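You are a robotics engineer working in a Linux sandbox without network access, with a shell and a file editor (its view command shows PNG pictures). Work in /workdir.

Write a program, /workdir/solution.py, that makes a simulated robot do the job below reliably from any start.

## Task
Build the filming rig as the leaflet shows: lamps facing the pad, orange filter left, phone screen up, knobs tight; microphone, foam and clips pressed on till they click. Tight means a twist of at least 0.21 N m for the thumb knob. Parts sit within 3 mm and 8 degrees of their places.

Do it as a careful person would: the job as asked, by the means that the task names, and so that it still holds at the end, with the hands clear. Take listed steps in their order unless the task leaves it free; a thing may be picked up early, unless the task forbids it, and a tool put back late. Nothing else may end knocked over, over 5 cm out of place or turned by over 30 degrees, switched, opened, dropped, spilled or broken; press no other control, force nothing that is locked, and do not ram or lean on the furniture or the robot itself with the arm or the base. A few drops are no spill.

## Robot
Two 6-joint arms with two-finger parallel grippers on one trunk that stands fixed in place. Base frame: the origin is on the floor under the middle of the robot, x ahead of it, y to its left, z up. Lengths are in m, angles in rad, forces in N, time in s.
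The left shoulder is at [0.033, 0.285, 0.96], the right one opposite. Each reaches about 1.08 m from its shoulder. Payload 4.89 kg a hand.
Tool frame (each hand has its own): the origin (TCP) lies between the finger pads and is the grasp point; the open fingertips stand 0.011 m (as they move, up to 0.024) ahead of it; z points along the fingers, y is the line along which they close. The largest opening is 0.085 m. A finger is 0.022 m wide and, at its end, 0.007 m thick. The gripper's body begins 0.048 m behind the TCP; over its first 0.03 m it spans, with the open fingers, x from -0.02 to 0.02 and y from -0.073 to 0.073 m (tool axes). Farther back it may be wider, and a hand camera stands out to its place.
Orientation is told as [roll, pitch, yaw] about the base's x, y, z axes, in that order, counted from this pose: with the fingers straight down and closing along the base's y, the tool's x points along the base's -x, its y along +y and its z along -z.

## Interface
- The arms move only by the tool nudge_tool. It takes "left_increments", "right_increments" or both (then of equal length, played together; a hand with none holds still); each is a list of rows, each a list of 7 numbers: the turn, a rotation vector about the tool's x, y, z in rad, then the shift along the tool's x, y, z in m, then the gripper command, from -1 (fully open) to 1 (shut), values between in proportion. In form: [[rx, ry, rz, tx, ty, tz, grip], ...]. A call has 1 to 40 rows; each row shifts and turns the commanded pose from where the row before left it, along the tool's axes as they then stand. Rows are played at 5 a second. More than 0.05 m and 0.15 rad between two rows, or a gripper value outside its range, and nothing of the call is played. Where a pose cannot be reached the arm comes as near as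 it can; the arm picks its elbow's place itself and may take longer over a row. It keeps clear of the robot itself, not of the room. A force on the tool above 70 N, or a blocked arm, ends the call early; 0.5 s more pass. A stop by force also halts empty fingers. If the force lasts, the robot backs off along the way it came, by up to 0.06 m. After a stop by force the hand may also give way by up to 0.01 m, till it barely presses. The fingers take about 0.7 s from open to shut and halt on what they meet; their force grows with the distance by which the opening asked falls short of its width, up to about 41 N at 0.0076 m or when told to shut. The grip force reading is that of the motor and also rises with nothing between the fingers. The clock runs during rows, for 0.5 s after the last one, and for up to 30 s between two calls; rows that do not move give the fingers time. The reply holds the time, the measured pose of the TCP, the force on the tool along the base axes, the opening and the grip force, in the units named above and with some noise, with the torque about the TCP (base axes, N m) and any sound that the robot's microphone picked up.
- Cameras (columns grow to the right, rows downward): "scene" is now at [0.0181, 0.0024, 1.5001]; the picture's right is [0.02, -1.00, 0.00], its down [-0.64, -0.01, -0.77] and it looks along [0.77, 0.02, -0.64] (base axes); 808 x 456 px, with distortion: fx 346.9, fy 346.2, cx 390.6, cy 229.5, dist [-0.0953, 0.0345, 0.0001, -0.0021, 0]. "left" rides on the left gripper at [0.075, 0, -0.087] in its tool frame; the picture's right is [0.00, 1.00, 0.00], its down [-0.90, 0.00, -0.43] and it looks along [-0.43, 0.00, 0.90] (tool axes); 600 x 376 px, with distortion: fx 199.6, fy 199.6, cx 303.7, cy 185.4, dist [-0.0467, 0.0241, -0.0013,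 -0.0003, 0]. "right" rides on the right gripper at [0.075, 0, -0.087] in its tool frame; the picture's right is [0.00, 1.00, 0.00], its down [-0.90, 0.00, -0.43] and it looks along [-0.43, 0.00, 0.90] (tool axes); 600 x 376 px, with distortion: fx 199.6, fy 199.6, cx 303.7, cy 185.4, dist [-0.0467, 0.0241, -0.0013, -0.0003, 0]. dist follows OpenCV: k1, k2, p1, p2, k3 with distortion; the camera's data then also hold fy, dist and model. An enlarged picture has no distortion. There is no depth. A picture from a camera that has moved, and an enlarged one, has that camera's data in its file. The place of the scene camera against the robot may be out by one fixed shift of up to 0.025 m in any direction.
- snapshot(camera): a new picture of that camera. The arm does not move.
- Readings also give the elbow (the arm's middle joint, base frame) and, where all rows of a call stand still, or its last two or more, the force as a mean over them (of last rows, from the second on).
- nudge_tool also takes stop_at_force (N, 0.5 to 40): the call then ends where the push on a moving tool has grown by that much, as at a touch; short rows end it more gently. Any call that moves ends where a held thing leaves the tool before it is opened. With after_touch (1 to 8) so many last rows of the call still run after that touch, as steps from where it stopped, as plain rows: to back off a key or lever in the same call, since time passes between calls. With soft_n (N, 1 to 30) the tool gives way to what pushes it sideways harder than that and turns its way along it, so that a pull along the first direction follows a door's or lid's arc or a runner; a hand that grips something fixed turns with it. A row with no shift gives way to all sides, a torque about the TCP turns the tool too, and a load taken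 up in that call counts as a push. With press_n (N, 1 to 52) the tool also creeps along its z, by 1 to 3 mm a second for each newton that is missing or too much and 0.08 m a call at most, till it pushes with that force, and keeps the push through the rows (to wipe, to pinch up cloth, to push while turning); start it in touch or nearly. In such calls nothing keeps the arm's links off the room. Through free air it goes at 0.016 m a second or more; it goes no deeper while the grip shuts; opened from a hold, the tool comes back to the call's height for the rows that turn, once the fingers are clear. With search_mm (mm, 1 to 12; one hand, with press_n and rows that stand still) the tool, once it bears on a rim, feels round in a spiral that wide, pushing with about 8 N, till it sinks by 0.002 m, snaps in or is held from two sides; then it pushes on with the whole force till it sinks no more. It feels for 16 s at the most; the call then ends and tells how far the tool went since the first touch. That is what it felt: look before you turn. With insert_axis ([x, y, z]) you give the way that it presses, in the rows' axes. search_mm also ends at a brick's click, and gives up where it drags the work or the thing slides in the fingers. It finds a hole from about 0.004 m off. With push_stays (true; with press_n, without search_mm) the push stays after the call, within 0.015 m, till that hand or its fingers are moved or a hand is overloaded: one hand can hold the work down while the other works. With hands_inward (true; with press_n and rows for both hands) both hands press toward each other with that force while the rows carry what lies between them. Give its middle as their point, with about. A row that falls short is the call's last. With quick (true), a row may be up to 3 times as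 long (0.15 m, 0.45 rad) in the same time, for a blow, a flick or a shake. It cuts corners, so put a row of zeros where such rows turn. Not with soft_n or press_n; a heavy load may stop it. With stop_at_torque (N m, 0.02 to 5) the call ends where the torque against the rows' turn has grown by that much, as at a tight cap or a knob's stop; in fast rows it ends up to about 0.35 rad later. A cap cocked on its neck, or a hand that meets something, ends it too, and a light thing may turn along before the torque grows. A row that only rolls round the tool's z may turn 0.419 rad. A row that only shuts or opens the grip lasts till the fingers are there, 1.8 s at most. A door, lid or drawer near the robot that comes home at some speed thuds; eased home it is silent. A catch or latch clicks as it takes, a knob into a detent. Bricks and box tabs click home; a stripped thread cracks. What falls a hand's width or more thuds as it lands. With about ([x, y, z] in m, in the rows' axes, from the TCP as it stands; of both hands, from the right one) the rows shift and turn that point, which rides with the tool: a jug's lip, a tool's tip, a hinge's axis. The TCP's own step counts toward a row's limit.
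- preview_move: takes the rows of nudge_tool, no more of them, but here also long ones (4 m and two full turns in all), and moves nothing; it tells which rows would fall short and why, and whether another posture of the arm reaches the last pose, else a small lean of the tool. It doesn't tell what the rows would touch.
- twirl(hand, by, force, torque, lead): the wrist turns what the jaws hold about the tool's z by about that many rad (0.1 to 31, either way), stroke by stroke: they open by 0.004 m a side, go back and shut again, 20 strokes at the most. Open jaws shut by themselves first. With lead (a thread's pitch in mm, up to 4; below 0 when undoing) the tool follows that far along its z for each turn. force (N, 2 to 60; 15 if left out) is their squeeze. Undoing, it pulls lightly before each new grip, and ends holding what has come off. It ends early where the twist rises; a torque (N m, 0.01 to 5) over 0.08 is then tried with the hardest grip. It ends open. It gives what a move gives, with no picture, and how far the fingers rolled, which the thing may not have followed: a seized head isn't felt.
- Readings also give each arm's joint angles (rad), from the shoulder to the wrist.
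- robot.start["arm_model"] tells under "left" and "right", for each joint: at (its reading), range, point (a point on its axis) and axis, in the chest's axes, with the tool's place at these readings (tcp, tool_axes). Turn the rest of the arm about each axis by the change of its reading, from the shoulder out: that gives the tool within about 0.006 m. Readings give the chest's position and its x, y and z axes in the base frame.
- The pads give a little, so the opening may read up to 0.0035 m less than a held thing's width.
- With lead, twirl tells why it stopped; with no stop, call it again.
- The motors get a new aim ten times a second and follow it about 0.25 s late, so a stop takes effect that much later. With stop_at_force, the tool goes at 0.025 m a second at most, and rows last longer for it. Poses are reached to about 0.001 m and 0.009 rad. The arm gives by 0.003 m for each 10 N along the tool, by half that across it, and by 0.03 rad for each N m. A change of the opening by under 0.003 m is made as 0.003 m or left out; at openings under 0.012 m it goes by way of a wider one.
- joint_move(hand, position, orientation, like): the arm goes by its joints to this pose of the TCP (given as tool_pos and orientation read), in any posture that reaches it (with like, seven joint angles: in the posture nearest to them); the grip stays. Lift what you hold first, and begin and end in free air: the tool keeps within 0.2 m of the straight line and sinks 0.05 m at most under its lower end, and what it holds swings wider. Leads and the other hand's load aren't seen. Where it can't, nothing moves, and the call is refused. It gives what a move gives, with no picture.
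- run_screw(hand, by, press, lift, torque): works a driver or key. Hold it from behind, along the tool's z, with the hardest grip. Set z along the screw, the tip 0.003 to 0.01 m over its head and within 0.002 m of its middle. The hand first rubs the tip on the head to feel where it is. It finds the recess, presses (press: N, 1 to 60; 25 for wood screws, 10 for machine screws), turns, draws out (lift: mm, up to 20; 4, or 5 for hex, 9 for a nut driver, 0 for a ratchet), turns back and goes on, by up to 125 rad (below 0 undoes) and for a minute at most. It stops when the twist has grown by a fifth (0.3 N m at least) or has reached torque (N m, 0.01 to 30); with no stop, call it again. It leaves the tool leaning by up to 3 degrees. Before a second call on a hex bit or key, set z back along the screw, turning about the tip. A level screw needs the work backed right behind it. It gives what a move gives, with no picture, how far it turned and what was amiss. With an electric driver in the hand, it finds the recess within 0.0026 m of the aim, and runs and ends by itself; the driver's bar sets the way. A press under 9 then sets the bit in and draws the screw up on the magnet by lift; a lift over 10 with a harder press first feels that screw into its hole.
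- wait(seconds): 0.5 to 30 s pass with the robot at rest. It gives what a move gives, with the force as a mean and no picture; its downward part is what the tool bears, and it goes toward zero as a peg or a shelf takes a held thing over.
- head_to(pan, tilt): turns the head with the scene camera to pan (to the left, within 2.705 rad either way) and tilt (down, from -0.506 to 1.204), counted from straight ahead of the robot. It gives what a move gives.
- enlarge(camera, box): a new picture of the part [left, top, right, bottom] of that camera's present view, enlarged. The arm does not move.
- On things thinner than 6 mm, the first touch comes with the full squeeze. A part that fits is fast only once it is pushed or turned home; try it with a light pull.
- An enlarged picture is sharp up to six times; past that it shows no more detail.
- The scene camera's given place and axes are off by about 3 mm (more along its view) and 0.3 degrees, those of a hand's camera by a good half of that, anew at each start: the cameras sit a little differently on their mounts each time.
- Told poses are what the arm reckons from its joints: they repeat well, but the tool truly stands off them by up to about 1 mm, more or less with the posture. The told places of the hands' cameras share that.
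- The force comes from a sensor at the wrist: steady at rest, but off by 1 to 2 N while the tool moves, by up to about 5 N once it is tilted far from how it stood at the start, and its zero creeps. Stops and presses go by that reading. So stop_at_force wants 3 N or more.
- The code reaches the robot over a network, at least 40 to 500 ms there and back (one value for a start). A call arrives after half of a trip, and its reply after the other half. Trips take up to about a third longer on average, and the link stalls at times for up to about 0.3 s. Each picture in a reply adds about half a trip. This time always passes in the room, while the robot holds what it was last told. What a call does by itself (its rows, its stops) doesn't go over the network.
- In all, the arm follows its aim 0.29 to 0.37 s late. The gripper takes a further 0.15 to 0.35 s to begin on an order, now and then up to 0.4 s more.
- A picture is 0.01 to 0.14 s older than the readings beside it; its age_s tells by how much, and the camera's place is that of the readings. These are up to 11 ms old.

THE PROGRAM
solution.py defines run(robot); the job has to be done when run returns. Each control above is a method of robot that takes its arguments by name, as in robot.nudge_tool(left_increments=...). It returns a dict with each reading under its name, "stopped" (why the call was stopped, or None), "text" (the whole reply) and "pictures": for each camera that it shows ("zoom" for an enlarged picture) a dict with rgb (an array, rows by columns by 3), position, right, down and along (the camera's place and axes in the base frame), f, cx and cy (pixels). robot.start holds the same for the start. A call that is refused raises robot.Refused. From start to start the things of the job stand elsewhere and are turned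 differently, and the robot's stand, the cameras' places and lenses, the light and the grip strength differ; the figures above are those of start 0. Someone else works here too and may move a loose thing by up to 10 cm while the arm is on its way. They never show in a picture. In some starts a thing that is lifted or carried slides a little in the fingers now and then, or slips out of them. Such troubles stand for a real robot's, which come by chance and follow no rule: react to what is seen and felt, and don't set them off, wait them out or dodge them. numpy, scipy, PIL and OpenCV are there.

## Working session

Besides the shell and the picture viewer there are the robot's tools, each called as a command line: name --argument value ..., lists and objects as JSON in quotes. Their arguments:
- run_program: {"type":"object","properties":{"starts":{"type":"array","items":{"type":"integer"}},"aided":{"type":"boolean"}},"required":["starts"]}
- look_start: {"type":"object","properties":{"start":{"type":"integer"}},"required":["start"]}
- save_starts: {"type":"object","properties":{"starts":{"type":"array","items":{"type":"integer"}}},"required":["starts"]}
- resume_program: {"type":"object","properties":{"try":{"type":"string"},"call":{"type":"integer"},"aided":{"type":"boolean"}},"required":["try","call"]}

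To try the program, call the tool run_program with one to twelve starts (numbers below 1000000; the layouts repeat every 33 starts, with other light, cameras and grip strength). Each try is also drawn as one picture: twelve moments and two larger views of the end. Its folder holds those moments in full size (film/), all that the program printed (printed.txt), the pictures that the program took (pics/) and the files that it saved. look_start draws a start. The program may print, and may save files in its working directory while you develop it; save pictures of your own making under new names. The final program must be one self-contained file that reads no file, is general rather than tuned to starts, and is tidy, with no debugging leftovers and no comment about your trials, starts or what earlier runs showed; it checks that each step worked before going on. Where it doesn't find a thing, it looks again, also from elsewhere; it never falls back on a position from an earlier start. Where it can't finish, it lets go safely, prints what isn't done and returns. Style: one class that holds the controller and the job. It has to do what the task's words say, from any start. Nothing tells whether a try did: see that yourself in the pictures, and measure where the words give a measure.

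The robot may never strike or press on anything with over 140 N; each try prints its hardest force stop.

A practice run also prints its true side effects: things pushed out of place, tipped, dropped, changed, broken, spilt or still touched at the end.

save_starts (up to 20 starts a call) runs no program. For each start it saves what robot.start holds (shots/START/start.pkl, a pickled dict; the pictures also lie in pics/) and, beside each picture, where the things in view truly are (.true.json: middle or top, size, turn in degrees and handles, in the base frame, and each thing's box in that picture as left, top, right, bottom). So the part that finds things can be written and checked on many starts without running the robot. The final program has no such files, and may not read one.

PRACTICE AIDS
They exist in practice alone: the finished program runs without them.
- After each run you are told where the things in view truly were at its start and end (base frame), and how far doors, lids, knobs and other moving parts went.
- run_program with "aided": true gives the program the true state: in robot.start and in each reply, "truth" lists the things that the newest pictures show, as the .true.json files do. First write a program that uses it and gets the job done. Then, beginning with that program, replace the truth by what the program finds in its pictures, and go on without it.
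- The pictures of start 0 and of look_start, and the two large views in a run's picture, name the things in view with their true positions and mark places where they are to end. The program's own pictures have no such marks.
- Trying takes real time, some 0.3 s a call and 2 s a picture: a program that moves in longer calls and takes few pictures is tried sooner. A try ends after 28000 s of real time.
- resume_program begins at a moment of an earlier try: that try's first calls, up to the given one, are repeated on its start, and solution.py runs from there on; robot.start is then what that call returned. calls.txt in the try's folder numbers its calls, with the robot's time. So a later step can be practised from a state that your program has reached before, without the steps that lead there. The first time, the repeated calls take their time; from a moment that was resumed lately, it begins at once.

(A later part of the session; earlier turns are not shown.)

```bash
cd /workdir; sed -n 291,565p src/o_act.py; cat src/f_kinds.py
```

```text
            tools = tools[reach_room(hand.name, shifted(tools, 0.015 * out)) > 0.002]
            tools = tools[np.minimum(self.clearance(hand, tools, balls, self.obstacles(thing)),
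                                     self.clearance(hand, shifted(tools, 0.004 * out), balls)) > 2 * MM]
            if len(tools):
                break
        else:
            raise Trouble("the fingers can't get at it")
        tool = tools[np.abs(tools - hand.aim).sum((1, 2)).argmin()]
        self.clear_way(hand)
        self.set_gap(hand, 0)
        self.travel(hand, shifted(tool, 0.015 * out))
        hand.retreat = [hand.aim, shifted(hand.aim, 0.015 * Z)]
        self.creep(hand, shifted(tool, -0.015 * out), 5, 1.3 * MM)
        self.push(hand, force, out)
        log("PRESSED", spot.name, 1000 * (self.measured(hand) - tool)[:3, 3] @ out)  #D
        self.draw_back(hand)
        self.relocate(thing, shifted(thing.pose, -(self.misfit(spot, thing, thing.pose)[0] @ out) * out))

    def stroke(self, hand, knob):
        """The longest turn that the hand can give the knob with little tilt, as tool poses around its rim's middle."""
        rim, best = pose(place(knob.pose, KNOB_RIM)), []
        for tilt in np.radians([0, 10, -10, 20, -20, 30, -30, 40, -40, 50, -50]):
            grip = pose(turn=rot(tilt * Y) @ DOWN) @ pose((6 * MM - tip_reach(0.032)) * Z)
            poses = np.array([pose(turn=rot(-yaw * Z)) @ grip for yaw in np.arange(0, 4 * np.pi, STROKE_STEP)])
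            free = np.min([reach_room(hand.name, rim @ poses @ pose(-back * Z)) for back in (0, APPROACH)], 0) > 0.004
            free &= self.clearance(hand, rim @ poses, hand_balls(KNOB_GAP), self.obstacles(knob)) > MM
            ends = np.flatnonzero(np.r_[True, ~free, True])
            longest = np.diff(ends).argmax()
            arc = poses[ends[longest]:ends[longest + 1] - 1]
            if len(arc) > len(best) and len(best) < 14:
                best = arc[max(0, len(arc) // 2 - 15):][:31]
        return best

    def twist(self, hand, knob):
        """The torque on the tool about the knob's axis."""
        lever = self.measured(hand)[:3, 3] - knob.pose[:3, 3]
        return (self.reading(hand, "ft_torque") + np.cross(lever, self.reading(hand, "ft_force")))[2]

    def tighten(self, knob):
        """Runs a knob that sits on its stud down stroke by stroke, and turns it on in small steps till it is tight."""
        hand, arc = max(((hand, self.stroke(hand, knob)) for hand in self.hands.values()),
                        key=lambda pair: len(pair[1]) and min(len(pair[1]), 14) - 5 * pair[1][0][2, 2] + 0.01 * len(pair[1]))
        if len(arc) < 5:
            raise Trouble("the hand has no room to turn it")
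        log("stroke", hand.name, len(arc), np.degrees(angle(arc[0][:3, 2], -Z)))  #D
        self.clear_way(hand)
        self.set_gap(hand, KNOB_GAP)
        self.travel(hand, pose(place(knob.pose, KNOB_RIM)) @ arc[0] @ pose(-APPROACH * Z))
        turned, seen, snug = 0.0, -np.inf, False
        while turned < 3 * THREAD:
            if turned > seen + 6:
                view, seen = self.shoot(hand, place(knob.pose, knob.shape.middle), 0.025), turned
                T, support = refine(knob.shape, knob.pose, [view], [0.001, 0.001, 0.002, 0.005, 0.005, 1e-4], self.others(knob))
                log("knob", "turned %.1f support %.2f" % (turned, support), moved(knob.pose, T, knob.shape), 1000 * T[:3, 3]); show("knob", [view], [(knob.shape, T)])  #D
                if support < 0.5:
                    raise Trouble("it is not on its stud")
                knob.pose = T
            poses, done = pose(place(knob.pose, KNOB_RIM)) @ arc, 0
            hand.retreat = [poses[0] @ pose(-APPROACH * Z)]
            self.settle(hand, poses[0], -poses[0][:3, 2], within=0.6 * MM)
            idle = self.twist(hand, knob)
            self.set_gap(hand, 0)
            if not snug:
                snug = not self.play(hand, poses[1:], stop_at_torque=0.12)
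                done = np.abs(poses - hand.aim).max((1, 2)).argmin()
            twists = [0.0]
            while snug and done < len(arc) - 1 and min(twists[-2:]) < TIGHT and twists[-1] < 1.3 * TIGHT and len(twists) < 40:
                step = np.clip(TIGHT - twists[-1], 0.02, 0.08)
                axis = pose(knob.pose[:3, 3])
                self.play(hand, [axis @ pose(turn=rot(-step * Z)) @ inv(axis) @ hand.aim], 3)
                twists.append(self.twist(hand, knob) - idle)
                done += step / STROKE_STEP
                snug = len(twists) < 6 or max(twists) > 0.09
            log("  stroke", "done %.1f" % done, snug, np.array(twists), "open %.1f" % (1000 * self.opening(hand)))  #D
            hand.retreat = [hand.aim @ pose(-APPROACH * Z)]
            self.set_gap(hand, KNOB_GAP)
            if twists[-1] >= TIGHT:
                return self.draw_back(hand)
            turned += done * STROKE_STEP
            knob.pose = shifted(knob.pose, -done * STROKE_STEP * LEAD * Z * (not snug))
            self.play(hand, poses[int(done):0:-1], 0)
        raise Trouble("it does not get tight")

    def misfit(self, spot, thing, T):
        """How far a part at that pose is shifted and turned from its seat."""
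        seat, middle = self.seat(spot)[0], thing.shape.middle * Z
        turn = np.linalg.norm(rotvec((inv(seat @ like_turns(thing.kind.turns)) @ T)[:, :3, :3]), axis=1).min()
        shift = place(T, middle) - place(seat, middle)
        shift[2] -= np.clip(shift[2], -THREAD * LEAD, 0) * (spot.kind == "knob")
        return shift, angle(T[:3, 2], seat[:3, 2]) if thing.kind.turns == ROUND else turn

    def in_seat(self, thing, spot, views, within):
        """Whether the views show the part that near to its seat; None if it is hidden. A lamp may have slid along its shoe."""
        T, support = refine(thing.shape, thing.pose, views, [0.001, 0.001, 0.002, 0.02, 0.02, 0.02], self.others(thing))
        (shift, turn), out = self.misfit(spot, thing, T), unit(self.seat(spot)[1])
        log("RESULT", spot.name, len(views), "%.2f" % support, 1000 * shift, "%.1f deg" % np.degrees(turn)); show("result", views, [(thing.shape, T)], self.others(thing))  #D
        if support < 0.45:
            return None if support == 0 else False
        self.relocate(thing, T)
        shift -= np.clip(shift @ out, 0, 0.01) * out * (spot.kind == "lamp")
        return np.linalg.norm(shift) < within and turn < 40 * within

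    def slid_out(self, spot):
        """Whether the part of that place is a lamp that has left the end of its shoe."""
        out = self.misfit(spot, spot.part, spot.part.pose)[0] @ unit(self.seat(spot)[1])
        return spot.kind == "lamp" and out > (4 * MM if spot.part.pressed else 1.8 * MM)

    def confirm(self, thing, spot, views, within):
        """Whether the part sits in its place, as far as can be seen; if the views leave a doubt, it is looked at closely."""
        if self.in_seat(thing, spot, views, within):
            return True
        host, point, radius = spot.host.part, place(thing.pose, thing.shape.middle), thing.shape.radius
        views = self.look_around(self.nearest_hand(point), point, radius + 0.03, max(0.19, 2 * radius), 3)
        T, support = refine(host.shape, host.pose, views, [0.002, 0.002, 0.001, 0.006, 0.006, 0.01], self.others(host))
        if support > 0.45:
            self.relocate(host, T)
        return self.in_seat(thing, spot, views, within) in (True, None)

    def fit(self, hand, spot, like):
        """Puts the held part into its place."""
        thing, clicks = hand.load, self.clicks
        self.insert(hand, spot, like)
        if spot.kind in CLICKING and self.clicks == clicks:
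            self.set_gap(hand, 0)
            self.push(hand, 24)
        self.release(hand)
        thing.pose = shifted(thing.pose, -0.6 * spot.drop)
        self.secure(hand, thing, spot, clicks)

    def secure(self, hand, thing, spot, clicks):
        """Presses a part that stands in its seat till there is one more click, if it is to click, and checks how it sits."""
        if spot.kind in CLICKING and not thing.pressed:
            for force in (28, 34, 40):
                if self.clicks == clicks:
                    self.press_home(thing, spot, force)
            if self.clicks == clicks:
                raise Trouble("it gives no click", look=False)
            thing.pose[:3, 3], thing.pressed = self.seat(spot)[0][:3, 3], True
        point = place(thing.pose, thing.shape.middle)
        in_sight = angle(point - (hand.aim @ hand.mount)[:3, 3], hand.aim[:3, 2]) < 0.7
        if not self.confirm(thing, spot, [self.shoot(hand, point, thing.shape.radius + 0.02)] if in_sight else [], 2.6 * MM):
            raise Trouble("it does not sit in its place", look=False)
        thing.host, spot.part = spot.host.part, thing
        spot.fast = spot.kind != "knob" and not self.slid_out(spot)

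    def fasten(self, spot):
        """Tightens a knob that is on its stud, or pushes a lamp back to the end of its shoe."""
        if spot.kind == "knob":
            self.tighten(spot.part)
        else:
            self.press_home(spot.part, spot, 7)
        spot.fast = spot.part.pressed = True

    # ------------------------------------------------------------ the job

    def holder(self, thing):
        return next((hand for hand in self.hands.values() if hand.load is thing), None)

    def choose(self, spots):
        """The next of these places to fill, with the part for it; mishaps step through the other choices."""
        things = [thing for thing in self.loose() if thing.kind.name in [spot.kind for spot in spots]]
        costs = {}
        for (i, thing), (j, spot) in product(enumerate(things), enumerate(spots)):
            if thing.kind.name == spot.kind and thing.pose is not None:
                seat, way = self.goal(spot)
                there = self.holder(thing).aim if self.holder(thing) else thing.pose
                distance = np.linalg.norm(seat[:3, 3] - there[:3, 3])
                costs[i, j] = distance + (-9 if self.holder(thing) or distance < 0.01 else min(self.plan(thing, [(seat, 0)], way)[0], 3))
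        if not costs:
            raise Trouble("its part can't be found")
        order = sorted(costs, key=lambda pair: 1.01 * costs[pair] + costs.get((1 - pair[0], 1 - pair[1]), 0) * (costs[pair] > 0))
        i, j = order[self.mishaps // 2 % len(order) * (costs[order[0]] > 0)]
        return things[i], spots[j]

    def set_aside(self, thing):
        """Moves a loose part that is in the way to free ground."""
        self.inspect(thing)
        up = max(all_ups(thing.kind), key=lambda way: thing.pose[2, :3] @ way)
        options = [option for option in self.parking(thing, [up]) if np.linalg.norm((option[0] - thing.pose)[:3, 3]) > 0.06]
        move = self.plan(thing, options, LIFT * Z)[1]
        if move is None:
            raise Trouble("another part is in the way")
        self.pick(thing, move)
        self.put_down(move.hand, move.target)

    def neighbours(self, thing, T, within):
        """The other loose parts that come that near to a part at that pose, the nearest first."""
        points = place(T, np.vstack([thing.shape.edge, thing.shape.skin]))
        gaps = [(gap_to(other.shape, other.pose, points, 0.0).min(), other) for other in self.loose()
                if other is not thing and other.pose is not None and not self.holder(other)]
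        return [other for gap, other in sorted(gaps, key=lambda pair: pair[0]) if gap < within]

    def bring(self, thing, spot):
        """Takes a part to its place, by way of regrips where it needs them."""
        for hand in self.hands.values():
            if hand.load is thing:
                self.measure_hold(hand)
                return self.fit(hand, spot, np.eye(4))
            if hand.load:
                self.put_down(hand)
        for _ in range(6):
            self.inspect(thing)
            (seat, way), (shift, turn) = self.goal(spot), self.misfit(spot, thing, thing.pose)
            if np.linalg.norm(shift) < (5.6 if spot.kind in CLICKING else 2.6) * MM and turn < 0.1 and self.mishaps % 3 < 2:
                return self.secure(self.nearest_hand(seat[:3, 3]), thing, spot, self.clicks)
            crowd = self.neighbours(thing, seat, 4 * MM)
            cost, move = self.plan(thing, [(seat, 0)], way)
            if cost > 2 and not crowd:
                cost, move = self.plan(thing, [(seat, 0)], way, self.parking(thing, thing.kind.stands))
            if move is None and spot.kind in FLAT and thing.pose[2, 2] < 0.8:
                move = self.plan_turning(thing, seat, way)
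            if move is None or crowd:
                crowd += self.neighbours(thing, thing.pose, 0.04) + self.neighbours(thing, seat, 0.04)
                if not crowd:
                    raise Trouble("no grip serves", look=False)
                self.set_aside(crowd[0])
                continue
            log("PLAN", spot.name, "%.2f" % cost, move.hand.name, move.last, "tilt", np.degrees([angle((T @ move.grip)[:3, 2], -Z) for T in (thing.pose, move.target)]), "w", 1000 * move.width)  #D
            if move.last and spot.kind in LOFTY:
                self.find_seat(move.hand, spot, inv(seat) @ move.target, inv(move.grip))
            self.pick(thing, move)
            if move.last:
                return self.fit(move.hand, spot, inv(seat) @ move.target)
            self.put_down(move.hand, move.target)
        raise Trouble("it can't be stood up")

    def next_step(self):
        """The first step of the leaflet that is not done; empty if all are."""
        return next((step for step in self.steps if not all(spot.fast for spot in step)), [])

    def advance(self):
        """Takes the job one part further. Tells whether the rig is built and checked."""
        for hand in self.hands.values():
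            self.draw_back(hand)
        if self.stale:
            self.take_stock()
        step = self.next_step()
        slack = [spot for spot in step if spot.part and not spot.fast]
        if not step:
            self.check_rig()
            self.stale = bool(self.loose())
            return not self.next_step()
        if slack:
            self.fasten(slack[0])
        else:
            self.bring(*self.choose([spot for spot in step if spot.part is None]))
        return False

    def build(self):
        """Works through the leaflet as far as it gets, takes the hands away and tells what is left undone."""
        built, reason = False, "the parts do not stay in their places"
        for _ in range(60):
            if checkpoint(self, (self.next_step() or [Record(kind="end")])[0].kind): raise SystemExit  #D
            try:
                built, self.mishaps = self.advance(), 0
            except (Trouble, self.robot.Refused) as trouble:
                log("TROUBLE", trouble)  #D
                self.mishaps, reason = self.mishaps + 1, str(trouble)
                self.stale |= getattr(trouble, "look", True) or self.mishaps % 3 == 0
            if built or self.mishaps == 9:
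                break
        for hand in self.hands.values():
            try:
                self.draw_back(hand)
                if hand.load:
                    self.put_down(hand)
                self.follow(hand, PARKED[hand.name])
            except (Trouble, self.robot.Refused) as trouble:
                print(f"The {hand.name} hand stays where it is, as {trouble}.")
        undone = [spot.name for step in self.steps for spot in step if not spot.fast] or ["the last check"]
        print("The rig is built." if built else f"Not done, as {reason}: {', '.join(undone)}.")


def run(robot):
    RigBuilder(robot).build()


# ---------------------------------------------------------------- kinds of parts and ways to hold them

ROUND = 18
APPROACH, LIFT, HOVER = 0.045, 0.03, 0.006
REGRIP = 1.0
CLICKING, FLAT, LOFTY = ("microphone", "foam", "clip"), ("pad", "bridge", "phone"), ("bridge", "phone")
KNOB_RIM, KNOB_GAP, STROKE_STEP = 12.5 * MM * Z, 0.044, np.radians(7.5)
THREAD, LEAD, TIGHT = 39.0, 0.19 * MM, 0.31


def like_turns(turns):
    return np.array([pose(turn=rot(Z * 2 * np.pi * k / turns)) for k in range(turns)])


def make_grips(shape, axis, width, centres, turns):
    """Tool poses on a part for jaws that close along that axis, for each of its like turns; with what each costs.

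    A grip is the better the more of the pads it uses, the deeper it is and the nearer it is to their and the part's middle.
    """
    width *= MM
    tip = tip_reach(width)
    ahead = -Z if axis is not Z else -X
    signs = (1, -1) if turns % 2 or axis is Z else (1,)
    poses = np.array([pose(np.array(centre) * MM + turn @ [aside * MM, 0, overlap * MM - tip], turn)
                      for sign in signs for tilt in np.radians(np.arange(0, 360, 15))
                      for turn in [rot(axis * tilt) @ np.c_[np.cross(sign * axis, ahead), sign * axis, ahead]]
                      for centre in centres for aside in (-6, 0, 6) for overlap in (-1, 0.5, 2, 3.5, 5, 7, 10, 14)])
    pad = np.array([(x * MM, 0, tip - back * MM) for x in range(-9, 10, 3) for back in np.arange(0.5, 30, 1.5)])
    touching = np.all([gap_to(shape, np.eye(4), place(poses, pad + side * (width / 2 - 0.7 * MM) * Y), 0.0, MM) < 0
                       for side in (-1, 1)], 0)
    count = np.maximum(touching.sum(1), 1)
    lever = np.sum(place(poses, pad) * touching[..., None], 1) / count[:, None] - shape.middle
    columns = ((tip - pad[:, 2]) * touching).reshape(len(poses), 7, -1).max(2)
    depth = columns.sum(1) / np.maximum(np.count_nonzero(columns, 1), 1)
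    cost = (2.8 / np.sqrt(count) + 3 * np.exp(-depth / (6 * MM)) + np.linalg.norm(lever * [30, 30, 2], axis=1)
            + 25 * np.abs(touching @ pad[:, 0]) / count)
    poses, cost = poses[count > 5], cost[count > 5]
    balls = hand_balls(min(width + 4 * MM, FULL_OPEN))
    gaps = gap_to(shape, np.eye(4), place(poses, balls[:, :3]), balls[:, 3], 6 * MM)
    free = (gaps[:, :FINGER_BALLS].min(1) > MM) & (gaps[:, FINGER_BALLS:].min(1) > 2 * MM)
    return like_turns(turns)[:, None] @ poses[free], np.full(free.sum(), width), cost[free]


def part_kinds():
    """What there is to know of each kind of part.

    count: how many there are; turns: how many turns about z look alike; tones: what gives it away;
    ups: which sides may lie upward; stands: which of them it can be put down with;
    jaws: the axes, widths and points by which it can be held.
    """
    def column(*heights):
        return [(0, 0, z) for z in heights]

    def pairs(z, *places):
        return [(s * x, s * y, z) for x, y in places for s in (-1, 1)]

    gel, rails, arms = [(Y, 34.9, column(32, 39, 46))], pairs(3.75, (0, 26.2)), pairs(3.75, (82, 0), (112, 0))
    table = {
        "base": (1, 1, ["slate"], [Z], [], []),
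        "bridge": (1, 2, ["red"], [Z, -Z], [Z],
                   [(Y, 62.8, column(4)), (Y, 10.4, rails), (Y, 26, arms), (Z, 7.5, rails[1:] + arms[1::2] + [(82, 7, 3.75), (82, -7, 3.75)])]),
        "phone": (1, 2, ["black"], [Z, -Z], [Z],
                  [(Y, 56, column(4) + pairs(4, (24, 0), (48, 0))), (Z, 9, [(0, 20, 4.5), (50, 20, 4.5), (50, -20, 4.5)])]),
        "pad": (1, 2, ["red"], [Z, -Z], [Z],
                [(X, 58.2, column(7.5) + pairs(7.5, (0, 22), (0, 44))), (Z, 13, [(20, 0, 6.5), (20, 44, 6.5), (-20, 44, 6.5)])]),
        "orange filter": (1, 2, ["orange"], [Z, X], [X], gel),
        "blue filter": (1, 2, ["blue"], [Z, X], [X], gel),
        "upright": (2, 4, [], [Z, X], [X], [(X, 19.7, column(80, 135))]),
        "microphone": (1, ROUND, ["black"], [Z, X], [], [(X, 17.8, column(55))]),
        "clip": (2, 2, ["yellow"], [Z, -Z, X], [Z, X], [(Y, 71, column(10)), (X, 16, column(16)), (Z, 3.8, column(16.1))]),
        "foam": (1, ROUND, ["red"], [Z, -Z, X, rot(0.4 * Y) @ -Z], [Z, X], [(X, 30, column(15))]),
        "battery": (2, 2, ["green"], [Z, -Z, X, Y], [Z, X, Y],
                    [(X, 10.8, column(19, 32)), (Y, 26.7, column(19, 32)), (Z, 37.8, column(18.9))]),
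        "lamp": (2, 1, ["hole", "dark", "yellow"], [Z, -Z, X, -X, Y, -Y], [Z, X],
                 [(Y, 39.7, [(-3, 0, 25), (-3, 0, 38)]), (X, 32.3, [(0.15, -14, 36), (0.15, 14, 36)])]),
        "knob": (2, ROUND, ["hole", "dark"], [Z, -Z, X], [Z, X], [(X, 31.8, column(12.5))]),
    }
    grounds = {"base": [TABLE], "bridge": [TABLE, MAT, MAT + 0.01], "phone": [TABLE, MAT, MAT + 0.008]}
    shapes, kinds = part_shapes(), {}
    for name, (count, turns, tones, ups, stands, jaws) in table.items():
        kind = kinds[name] = Record(name=name, shape=shapes[name], count=count, turns=turns, tones=tones, ups=ups,
                                    stands=stands, grounds=grounds.get(name, [TABLE, MAT]))
        if jaws:
            grips, widths, costs = zip(*[make_grips(kind.shape, *jaw, turns) for jaw in jaws])
            kind.grips, kind.widths = np.concatenate(grips, 1), np.concatenate(widths)
            kind.costs = np.concatenate(costs) - min(map(np.min, costs))
    return kinds


def leaflet_steps():
    """The leaflet's steps; each is a list of places that may be filled in any order.

    A place has the kind of its part, the place that it is built on, its pose there, and the way from that pose
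    to where the part is free. A flat part is held to its full depth, so it has to be let go a little above its seat.
    """
    def spot(name, kind, host, at, way, yaw=0, drop=0):
        return Record(name=name, kind=kind, host=host, at=pose(np.array(at) * MM, rot(Z * yaw)), way=np.array(way) * MM,
                      drop=drop * MM * Z, slack=(5 if kind in CLICKING else 2 + 0.6 * drop) * MM, posts=[], part=None, fast=False)

    sides = SIDE.items()
    base = spot("base", "base", None, (0, 0, 0), (0, 0, 0))
    microphone = spot("microphone", "microphone", base, (*RING_AT, 10), (0, 0, 15))
    lamps = [spot(f"{side} lamp", "lamp", base, (s * SHOE_AT[0], SHOE_AT[1], 8.4), (0, -27, 0), np.pi * (s > 0)) for side, s in sides]
    uprights = [spot(f"{side} upright", "upright", base, (s * SOCKET_AT[0], SOCKET_AT[1], 9.8), (0, 0, 29.7)) for side, s in sides]
    bridge = spot("bridge", "bridge", base, (0, SOCKET_AT[1], 160), (0, 0, 21.5))
    bridge.posts = uprights
    return [[base], [spot("pad", "pad", base, (*PAD_AT, 9), (0, 0, 3), drop=1.5)], [microphone],
            [spot("foam", "foam", microphone, (0, 0, 70), (0, 0, 18))], lamps,
            [spot(f"{side} battery", "battery", lamp, (-6, 0, 26), (0, 0, 23)) for side, lamp in zip(SIDE, lamps)],
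            [spot(kind, kind, lamp, (12.15, 0, 12), (0, 0, 37)) for kind, lamp in zip(("orange filter", "blue filter"), lamps)],
            uprights, [bridge],
            [spot(f"{side} knob", "knob", upright, (0, 0, 165.2), (0, 0, 7)) for side, upright in zip(SIDE, uprights)],
            [spot("phone", "phone", bridge, (0, 0, 6), (0, 0, 6.3), drop=3.5)],
            [spot(f"{side} clip", "clip", bridge, (40 * s, 0, 3), (0, 0, 12.5)) for side, s in sides]]


def part_balls(shape, hold):
    """Small balls on a part's edges and skin, in the frame that the part has this pose in."""
    points = np.vstack([shape.edge[::len(shape.edge) // 70 + 1], shape.skin[::len(shape.skin) // 50 + 1]])
    return np.c_[place(hold, points), np.zeros(len(points))]


def ease(hand, kind, T, ways):
    """What each grip on a part at that pose costs that hand, as far as reach and tilt tell; the hand must also go these ways."""
    tools = T @ kind.grips
    costs = np.full(tools.shape[:2], np.inf)
    upper = tools[..., 2, 2] < -0.3
    room = np.min([reach_room(hand, shifted(tools[upper], way)) for way in ways], 0)
    tilt = np.arccos(np.clip(-tools[upper][:, 2, 2], -1, 1))
    costs[upper] = np.where(room > 0.002, 0.7 * tilt ** 2 + 0.3 * np.clip(1 - room / 0.025, 0, 1), np.inf)
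    return costs + kind.costs / 2


def tipped(shape, T, turn):
    """The pose after a turn, given as a rotation vector, about the lowest corner; of several, the one that it tips toward."""
    corners = place(T, shape.corners)
    return moved_by(T, np.r_[0 * Z, turn], corners[(corners @ (0.1 * np.cross(turn, Z) - Z)).argmax()])


def upper_end(kind, T):
    """No cost for the grips near the top of a leaning part, which can then sink past the hand; else no end of it."""
    return np.where((T @ kind.grips)[..., 2, 3] > place(T, kind.shape.corners)[:, 2].max() - 0.015, 0, np.inf)


def headroom(kind, T):
    """No cost for the grips that keep the hand above the ground that a part at that pose lies on; else no end of it."""
    tools, ground = T @ kind.grips, min(place(T, kind.shape.corners)[:, 2].min(), MAT)
    costs = np.zeros(tools.shape[:2])
    for width in np.unique(kind.widths):
        balls, rows = hand_balls(width), tools[:, kind.widths == width, 2]
        lowest = (rows[..., :3] @ balls[:, :3].T - balls[:, 3]).min(-1) + rows[..., 3]
        costs[:, kind.widths == width] = np.where(lowest > ground + 0.9 * MM, 0, np.inf)
    return costs


def cheapest(costs, extra, goals):
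    """The cheapest chain of moves from state 0 to one of so many states after it, given the costs by hand, state and grip.

    Gives its cost and its moves as (hand, grip, from, to).
    """
    left = np.full(len(extra), np.inf)
    left[1:goals + 1] = extra[1:goals + 1]
    for _ in range(3):
        held = (costs + left[:, None]).min(1)
        left = np.minimum(left, (costs + held[:, None]).min((0, 2)) + extra)
    moves, state = [], 0
    while not 0 < state <= goals and left[0] < np.inf:
        hand, grip = np.unravel_index((costs[:, state] + (costs + left[:, None]).min(1)).argmin(), costs[:, 0].shape)
        moves.append((hand, grip, state, (costs[hand, :, grip] + left).argmin()))
        state = moves[-1][3]
    return left[0], moves
```

run_program --starts '[12,1,2,4,5,6]'

```text
start 12: the program ran to its end; ended at 2266 s after 1077 calls; force stops 0; side effects: none; picture: runs/026_start12/film.png
truly, at the start (base frame, m): rig base middle [0.822, 0.008, 0.76], turned 3.0 degrees; linen stage pad middle [0.935, 0.308, 0.754], turned -86.0 degrees; shoe lamp middle [0.749, 0.188, 0.772], turned 172.0 degrees; lamp battery middle [0.911, 0.23, 0.767], turned -17.0 degrees; orange lamp filter middle [0.812, 0.287, 0.774], turned -88.0 degrees; rig upright middle [0.97, 0.208, 0.834], turned -88.0 degrees; shoe lamp middle [0.689, -0.203, 0.772], turned -143.0 degrees; lamp battery middle [0.94, -0.176, 0.767], turned -87.0 degrees; blue lamp filter middle [0.79, -0.279, 0.774], turned -99.0 degrees; rig upright middle [0.956, -0.218, 0.834], turned -99.0 degrees; phone bridge middle [0.807, 0.391, 0.761], turned -21.0 degrees; phone middle [0.759, -0.38, 0.76], turned -9.0 degrees; microphone middle [0.917, -0.404, 0.792], turned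 -99.0 degrees; foam windshield middle [0.922, -0.264, 0.765], turned -106.0 degrees; thumb knob middle [0.828, 0.182, 0.757], turned -119.0 degrees; phone clip middle [0.906, 0.174, 0.757], turned 94.0 degrees
truly, at the end (base frame, m): rig base middle [0.822, 0.008, 0.76], turned 3.0 degrees; linen stage pad middle [0.822, -0.002, 0.756], turned -177.0 degrees; shoe lamp middle [0.91, -0.037, 0.774], turned -177.0 degrees; lamp battery middle [0.916, -0.037, 0.794], turned 3.0 degrees; orange lamp filter middle [0.752, -0.046, 0.788], turned -177.0 degrees; rig upright middle [0.93, 0.044, 0.836], turned -88.0 degrees; shoe lamp middle [0.74, -0.047, 0.774], turned 3.0 degrees; lamp battery middle [0.734, -0.047, 0.794], turned 3.0 degrees; blue lamp filter middle [0.897, -0.038, 0.788], turned -177.0 degrees; rig upright middle [0.711, 0.031, 0.836], turned 92.0 degrees; phone bridge middle [0.821, 0.039, 0.906], turned -177.0 degrees; phone middle [0.821, 0.039, 0.912], turned 3.0 degrees; microphone middle [0.873, 0.075, 0.794], turned -167.0 degrees; foam windshield middle [0.873, 0.075, 0.837], turned -100.0 degrees; thumb knob middle [0.93, 0.044, 0.92], turned 28.0 degrees; phone clip middle [0.861, 0.041, 0.913], turned -176.0 degrees
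The rig is built.

start 1: the program ran to its end; ended at 2118 s after 798 calls; force stops 0; side effects: none; picture: runs/026_start1/film.png
truly, at the start (base frame, m): rig base middle [0.86, 0.01, 0.76], turned -90.0 degrees; linen stage pad middle [0.932, 0.346, 0.754], turned -95.0 degrees; shoe lamp middle [0.686, 0.244, 0.772], turned -103.0 degrees; lamp battery middle [0.67, 0.372, 0.75], turned 173.0 degrees; orange lamp filter middle [0.808, 0.344, 0.774], turned -97.0 degrees; rig upright middle [0.952, 0.241, 0.834], turned -97.0 degrees; shoe lamp middle [0.748, -0.184, 0.772], turned -137.0 degrees; lamp battery middle [0.7, -0.291, 0.767], turned 5.0 degrees; blue lamp filter middle [0.796, -0.271, 0.774], turned -92.0 degrees; rig upright middle [0.954, -0.192, 0.834], turned -92.0 degrees; phone bridge middle [0.98, 0.414, 0.76], turned -4.0 degrees; phone middle [0.777, -0.375, 0.76], turned -2.0 degrees; microphone middle [0.937, -0.381, 0.792], turned -92.0 degrees; foam windshield middle [0.933, -0.248, 0.765], turned -37.0 degrees; thumb knob middle [0.823, 0.239, 0.757], turned -88.0 degrees; phone clip middle [0.754, 0.248, 0.753], turned -14.0 degrees
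truly, at the end (base frame, m): rig base middle [0.86, 0.01, 0.76], turned -90.0 degrees; linen stage pad middle [0.85, 0.009, 0.756], turned -90.0 degrees; shoe lamp middle [0.81, 0.095, 0.774], turned -90.0 degrees; lamp battery middle [0.811, 0.102, 0.794], turned 90.0 degrees; orange lamp filter middle [0.811, 0.083, 0.788], turned 90.0 degrees; rig upright middle [0.89, 0.12, 0.836], turned 179.0 degrees; shoe lamp middle [0.81, -0.075, 0.774], turned 90.0 degrees; lamp battery middle [0.81, -0.081, 0.794], turned 90.0 degrees; blue lamp filter middle [0.811, -0.062, 0.788], turned -90.0 degrees; rig upright middle [0.89, -0.1, 0.836], turned -1.0 degrees; phone bridge middle [0.889, 0.009, 0.906], turned -90.0 degrees; phone middle [0.889, 0.01, 0.912], turned -90.0 degrees; microphone middle [0.924, -0.045, 0.794], turned 180.0 degrees; foam windshield middle [0.924, -0.045, 0.837], turned -65.0 degrees; thumb knob middle [0.889, 0.12, 0.917], turned 154.0 degrees; phone clip middle [0.889, 0.049, 0.913], turned -90.0 degrees
The rig is built.

start 2: the program ran to its end; ended at 1973 s after 750 calls; force stops 0; side effects: none; picture: runs/026_start2/film.png
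truly, at the start (base frame, m): rig base middle [0.763, 0.069, 0.76], turned -89.0 degrees; linen stage pad middle [0.877, 0.378, 0.754], turned -89.0 degrees; shoe lamp middle [0.663, 0.308, 0.772], turned -12.0 degrees; lamp battery middle [0.619, 0.402, 0.759], turned -123.0 degrees; orange lamp filter middle [0.753, 0.363, 0.774], turned -91.0 degrees; rig upright middle [0.907, 0.276, 0.834], turned -91.0 degrees; shoe lamp middle [0.679, -0.188, 0.772], turned -7.0 degrees; lamp battery middle [0.887, -0.278, 0.767], turned -111.0 degrees; blue lamp filter middle [0.745, -0.23, 0.774], turned -90.0 degrees; rig upright middle [0.9, -0.145, 0.834], turned -90.0 degrees; phone bridge middle [0.79, 0.477, 0.764], turned -1.0 degrees; phone middle [0.73, -0.335, 0.76], turned 0.0 degrees; microphone middle [0.89, -0.335, 0.792], turned -90.0 degrees; foam windshield middle [0.797, -0.437, 0.755], turned -131.0 degrees; thumb knob middle [0.829, 0.287, 0.757], turned 62.0 degrees; phone clip middle [0.926, 0.232, 0.753], turned -90.0 degrees
truly, at the end (base frame, m): rig base middle [0.763, 0.07, 0.76], turned -89.0 degrees; linen stage pad middle [0.754, 0.07, 0.756], turned 91.0 degrees; shoe lamp middle [0.712, 0.154, 0.774], turned -88.0 degrees; lamp battery middle [0.712, 0.16, 0.794], turned -88.0 degrees; orange lamp filter middle [0.712, 0.142, 0.788], turned 92.0 degrees; rig upright middle [0.792, 0.18, 0.836], turned -90.0 degrees; shoe lamp middle [0.715, -0.016, 0.774], turned 90.0 degrees; lamp battery middle [0.715, -0.022, 0.794], turned -90.0 degrees; blue lamp filter middle [0.714, -0.003, 0.788], turned -90.0 degrees; rig upright middle [0.795, -0.04, 0.836], turned -90.0 degrees; phone bridge middle [0.794, 0.07, 0.906], turned -89.0 degrees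; phone middle [0.793, 0.069, 0.912], turned -89.0 degrees; microphone middle [0.828, 0.015, 0.794], turned -167.0 degrees; foam windshield middle [0.828, 0.015, 0.837], turned -172.0 degrees; thumb knob middle [0.792, 0.18, 0.917], turned 26.0 degrees; phone clip middle [0.793, 0.11, 0.913], turned 91.0 degrees
The rig is built.

start 4: the program ran to its end; ended at 2734 s after 922 calls; force stops 0; side effects: none; picture: runs/026_start4/film.png
truly, at the start (base frame, m): rig base middle [0.805, 0.112, 0.76], turned -89.0 degrees; linen stage pad middle [0.882, 0.421, 0.754], turned -86.0 degrees; shoe lamp middle [0.597, 0.323, 0.76], turned 113.0 degrees; lamp battery middle [0.78, 0.277, 0.767], turned -74.0 degrees; orange lamp filter middle [0.76, 0.4, 0.774], turned -88.0 degrees; rig upright middle [0.917, 0.32, 0.834], turned -88.0 degrees; shoe lamp middle [0.694, -0.075, 0.772], turned 31.0 degrees; lamp battery middle [0.745, -0.104, 0.767], turned -33.0 degrees; blue lamp filter middle [0.745, -0.18, 0.774], turned -90.0 degrees; rig upright middle [0.9, -0.095, 0.834], turned -90.0 degrees; phone bridge middle [0.768, 0.476, 0.76], turned -166.0 degrees; phone middle [0.73, -0.285, 0.76], turned 0.0 degrees; microphone middle [0.89, -0.285, 0.792], turned -90.0 degrees; foam windshield middle [0.947, -0.055, 0.761], turned 155.0 degrees; thumb knob middle [0.766, 0.35, 0.757], turned 152.0 degrees; phone clip middle [0.858, 0.303, 0.757], turned 147.0 degrees
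truly, at the end (base frame, m): rig base middle [0.805, 0.112, 0.76], turned -89.0 degrees; linen stage pad middle [0.795, 0.112, 0.756], turned -89.0 degrees; shoe lamp middle [0.753, 0.196, 0.774], turned -91.0 degrees; lamp battery middle [0.752, 0.202, 0.794], turned -91.0 degrees; orange lamp filter middle [0.752, 0.184, 0.788], turned 91.0 degrees; rig upright middle [0.833, 0.222, 0.836], turned -89.0 degrees; shoe lamp middle [0.756, 0.027, 0.774], turned 90.0 degrees; lamp battery middle [0.756, 0.02, 0.794], turned -90.0 degrees; blue lamp filter middle [0.757, 0.038, 0.788], turned -90.0 degrees; rig upright middle [0.837, 0.003, 0.836], turned -90.0 degrees; phone bridge middle [0.835, 0.112, 0.906], turned 91.0 degrees; phone middle [0.834, 0.111, 0.912], turned -89.0 degrees; microphone middle [0.87, 0.058, 0.794], turned 50.0 degrees; foam windshield middle [0.87, 0.058, 0.837], turned 161.0 degrees; thumb knob middle [0.833, 0.222, 0.917], turned 90.0 degrees; phone clip middle [0.858, 0.303, 0.757], turned 147.0 degrees
Not done, as no grip serves: microphone, foam, left lamp, left clip.

start 5: the program ran to its end; ended at 2170 s after 889 calls; force stops 0; side effects: none; picture: runs/026_start5/film.png
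truly, at the start (base frame, m): rig base middle [0.838, 0.083, 0.76], turned 165.0 degrees; linen stage pad middle [0.915, 0.439, 0.754], turned -87.0 degrees; shoe lamp middle [0.708, 0.37, 0.772], turned 68.0 degrees; orange lamp filter middle [0.793, 0.421, 0.774], turned -89.0 degrees; rig upright middle [0.948, 0.338, 0.834], turned -89.0 degrees; shoe lamp middle [0.677, -0.152, 0.772], turned 10.0 degrees; lamp battery middle [0.879, -0.302, 0.767], turned 100.0 degrees; blue lamp filter middle [0.795, -0.18, 0.774], turned -90.0 degrees; rig upright middle [0.95, -0.095, 0.834], turned -90.0 degrees; phone bridge middle [0.756, 0.507, 0.761], turned -166.0 degrees; phone middle [0.78, -0.285, 0.76], turned 0.0 degrees; microphone middle [0.94, -0.285, 0.792], turned -90.0 degrees; foam windshield middle [0.983, -0.269, 0.765], turned 144.0 degrees; thumb knob middle [0.791, 0.322, 0.757], turned 50.0 degrees; phone clip middle [0.907, 0.333, 0.757], turned -176.0 degrees; thumb knob middle [0.803, -0.085, 0.757], turned 169.0 degrees
truly, at the end (base frame, m): rig base middle [0.838, 0.083, 0.76], turned 165.0 degrees; linen stage pad middle [0.84, 0.093, 0.756], turned -15.0 degrees; shoe lamp middle [0.769, 0.153, 0.774], turned -13.0 degrees; orange lamp filter middle [0.92, 0.113, 0.788], turned 166.0 degrees; rig upright middle [0.724, 0.082, 0.836], turned 165.0 degrees; shoe lamp middle [0.932, 0.11, 0.774], turned 166.0 degrees; lamp battery middle [0.762, 0.154, 0.794], turned -14.0 degrees; blue lamp filter middle [0.781, 0.15, 0.788], turned 167.0 degrees; rig upright middle [0.937, 0.026, 0.836], turned -106.0 degrees; phone bridge middle [0.83, 0.053, 0.906], turned 165.0 degrees; phone middle [0.83, 0.053, 0.912], turned 165.0 degrees;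 microphone middle [0.768, 0.035, 0.794], turned 77.0 degrees; foam windshield middle [0.768, 0.035, 0.837], turned 14.0 degrees; thumb knob middle [0.724, 0.082, 0.917], turned -84.0 degrees; phone clip middle [0.792, 0.063, 0.913], turned 166.0 degrees; thumb knob middle [0.936, 0.026, 0.917], turned 78.0 degrees
The rig is built.

start 6: the program did not end by itself; ended at 0 s after 0 calls; force stops 0; side effects: none; picture: runs/026_start6/film.png
truly, at the start (base frame, m): rig base middle [0.797, 0.046, 0.76], turned -90.0 degrees; linen stage pad middle [0.871, 0.364, 0.754], turned -86.0 degrees; shoe lamp middle [0.697, 0.292, 0.772], turned 83.0 degrees; lamp battery middle [0.632, 0.278, 0.767], turned -124.0 degrees; orange lamp filter middle [0.748, 0.343, 0.774], turned -88.0 degrees; rig upright middle [0.906, 0.263, 0.834], turned -88.0 degrees; shoe lamp middle [0.626, -0.152, 0.772], turned -69.0 degrees; lamp battery middle [0.655, -0.417, 0.753], turned 9.0 degrees; blue lamp filter middle [0.745, -0.23, 0.774], turned -90.0 degrees; rig upright middle [0.9, -0.145, 0.834], turned -90.0 degrees; phone bridge middle [0.928, 0.452, 0.759], turned -21.0 degrees; phone middle [0.73, -0.335, 0.76], turned 0.0 degrees; microphone middle [0.89, -0.335, 0.792], turned -90.0 degrees; foam windshield middle [0.972, -0.368, 0.755], turned 96.0 degrees; thumb knob middle [0.764, 0.292, 0.757], turned -36.0 degrees; phone clip middle [0.669, 0.362, 0.757], turned 85.0 degrees
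truly, at the end (base frame, m): rig base middle [0.797, 0.046, 0.76], turned -90.0 degrees; linen stage pad middle [0.871, 0.364, 0.754], turned -86.0 degrees; shoe lamp middle [0.697, 0.292, 0.772], turned 83.0 degrees; lamp battery middle [0.632, 0.278, 0.767], turned -124.0 degrees; orange lamp filter middle [0.748, 0.343, 0.774], turned -88.0 degrees; rig upright middle [0.906, 0.263, 0.834], turned -88.0 degrees; shoe lamp middle [0.626, -0.152, 0.772], turned -69.0 degrees; lamp battery middle [0.655, -0.417, 0.753], turned 9.0 degrees; blue lamp filter middle [0.745, -0.23, 0.774], turned -90.0 degrees; rig upright middle [0.9, -0.145, 0.834], turned -90.0 degrees; phone bridge middle [0.928, 0.452, 0.759], turned -21.0 degrees; phone middle [0.73, -0.335, 0.76], turned 0.0 degrees; microphone middle [0.89, -0.335, 0.792], turned -90.0 degrees; foam windshield middle [0.972, -0.368, 0.755], turned 96.0 degrees; thumb knob middle [0.764, 0.292, 0.757], turned -36.0 degrees; phone clip middle [0.669, 0.362, 0.757], turned 85.0 degrees
```

```bash
cd /workdir; ls -la runs/026_start6; cat runs/026_start6/printed.txt | tail -20; cat runs/026_start6/calls.txt | head; cat logs/026_start6.log | head; free -m; dmesg 2>/dev/null | tail -5
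```

```text
total 1008
drwxr-xr-x  4 agent agent    4096 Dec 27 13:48 .
drwxr-xr-x 69 agent agent    4096 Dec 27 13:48 ..
drwxr-xr-x  2 agent agent    4096 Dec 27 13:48 film
-rw-r--r--  1 agent agent 1010968 Jan  1  1970 film.png
drwxr-xr-x  2 agent agent    4096 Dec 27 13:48 pics
-rw-r--r--  1 agent agent       0 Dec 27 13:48 printed.txt
-rw-r--r--  1 agent agent     142 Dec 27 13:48 solution.py
               total        used        free      shared  buff/cache   available
Mem:            3984         441        2896          13         885        3543
Swap:              0           0           0cat: runs/026_start6/calls.txt: No such file or directory
cat: logs/026_start6.log: No such file or directory
```

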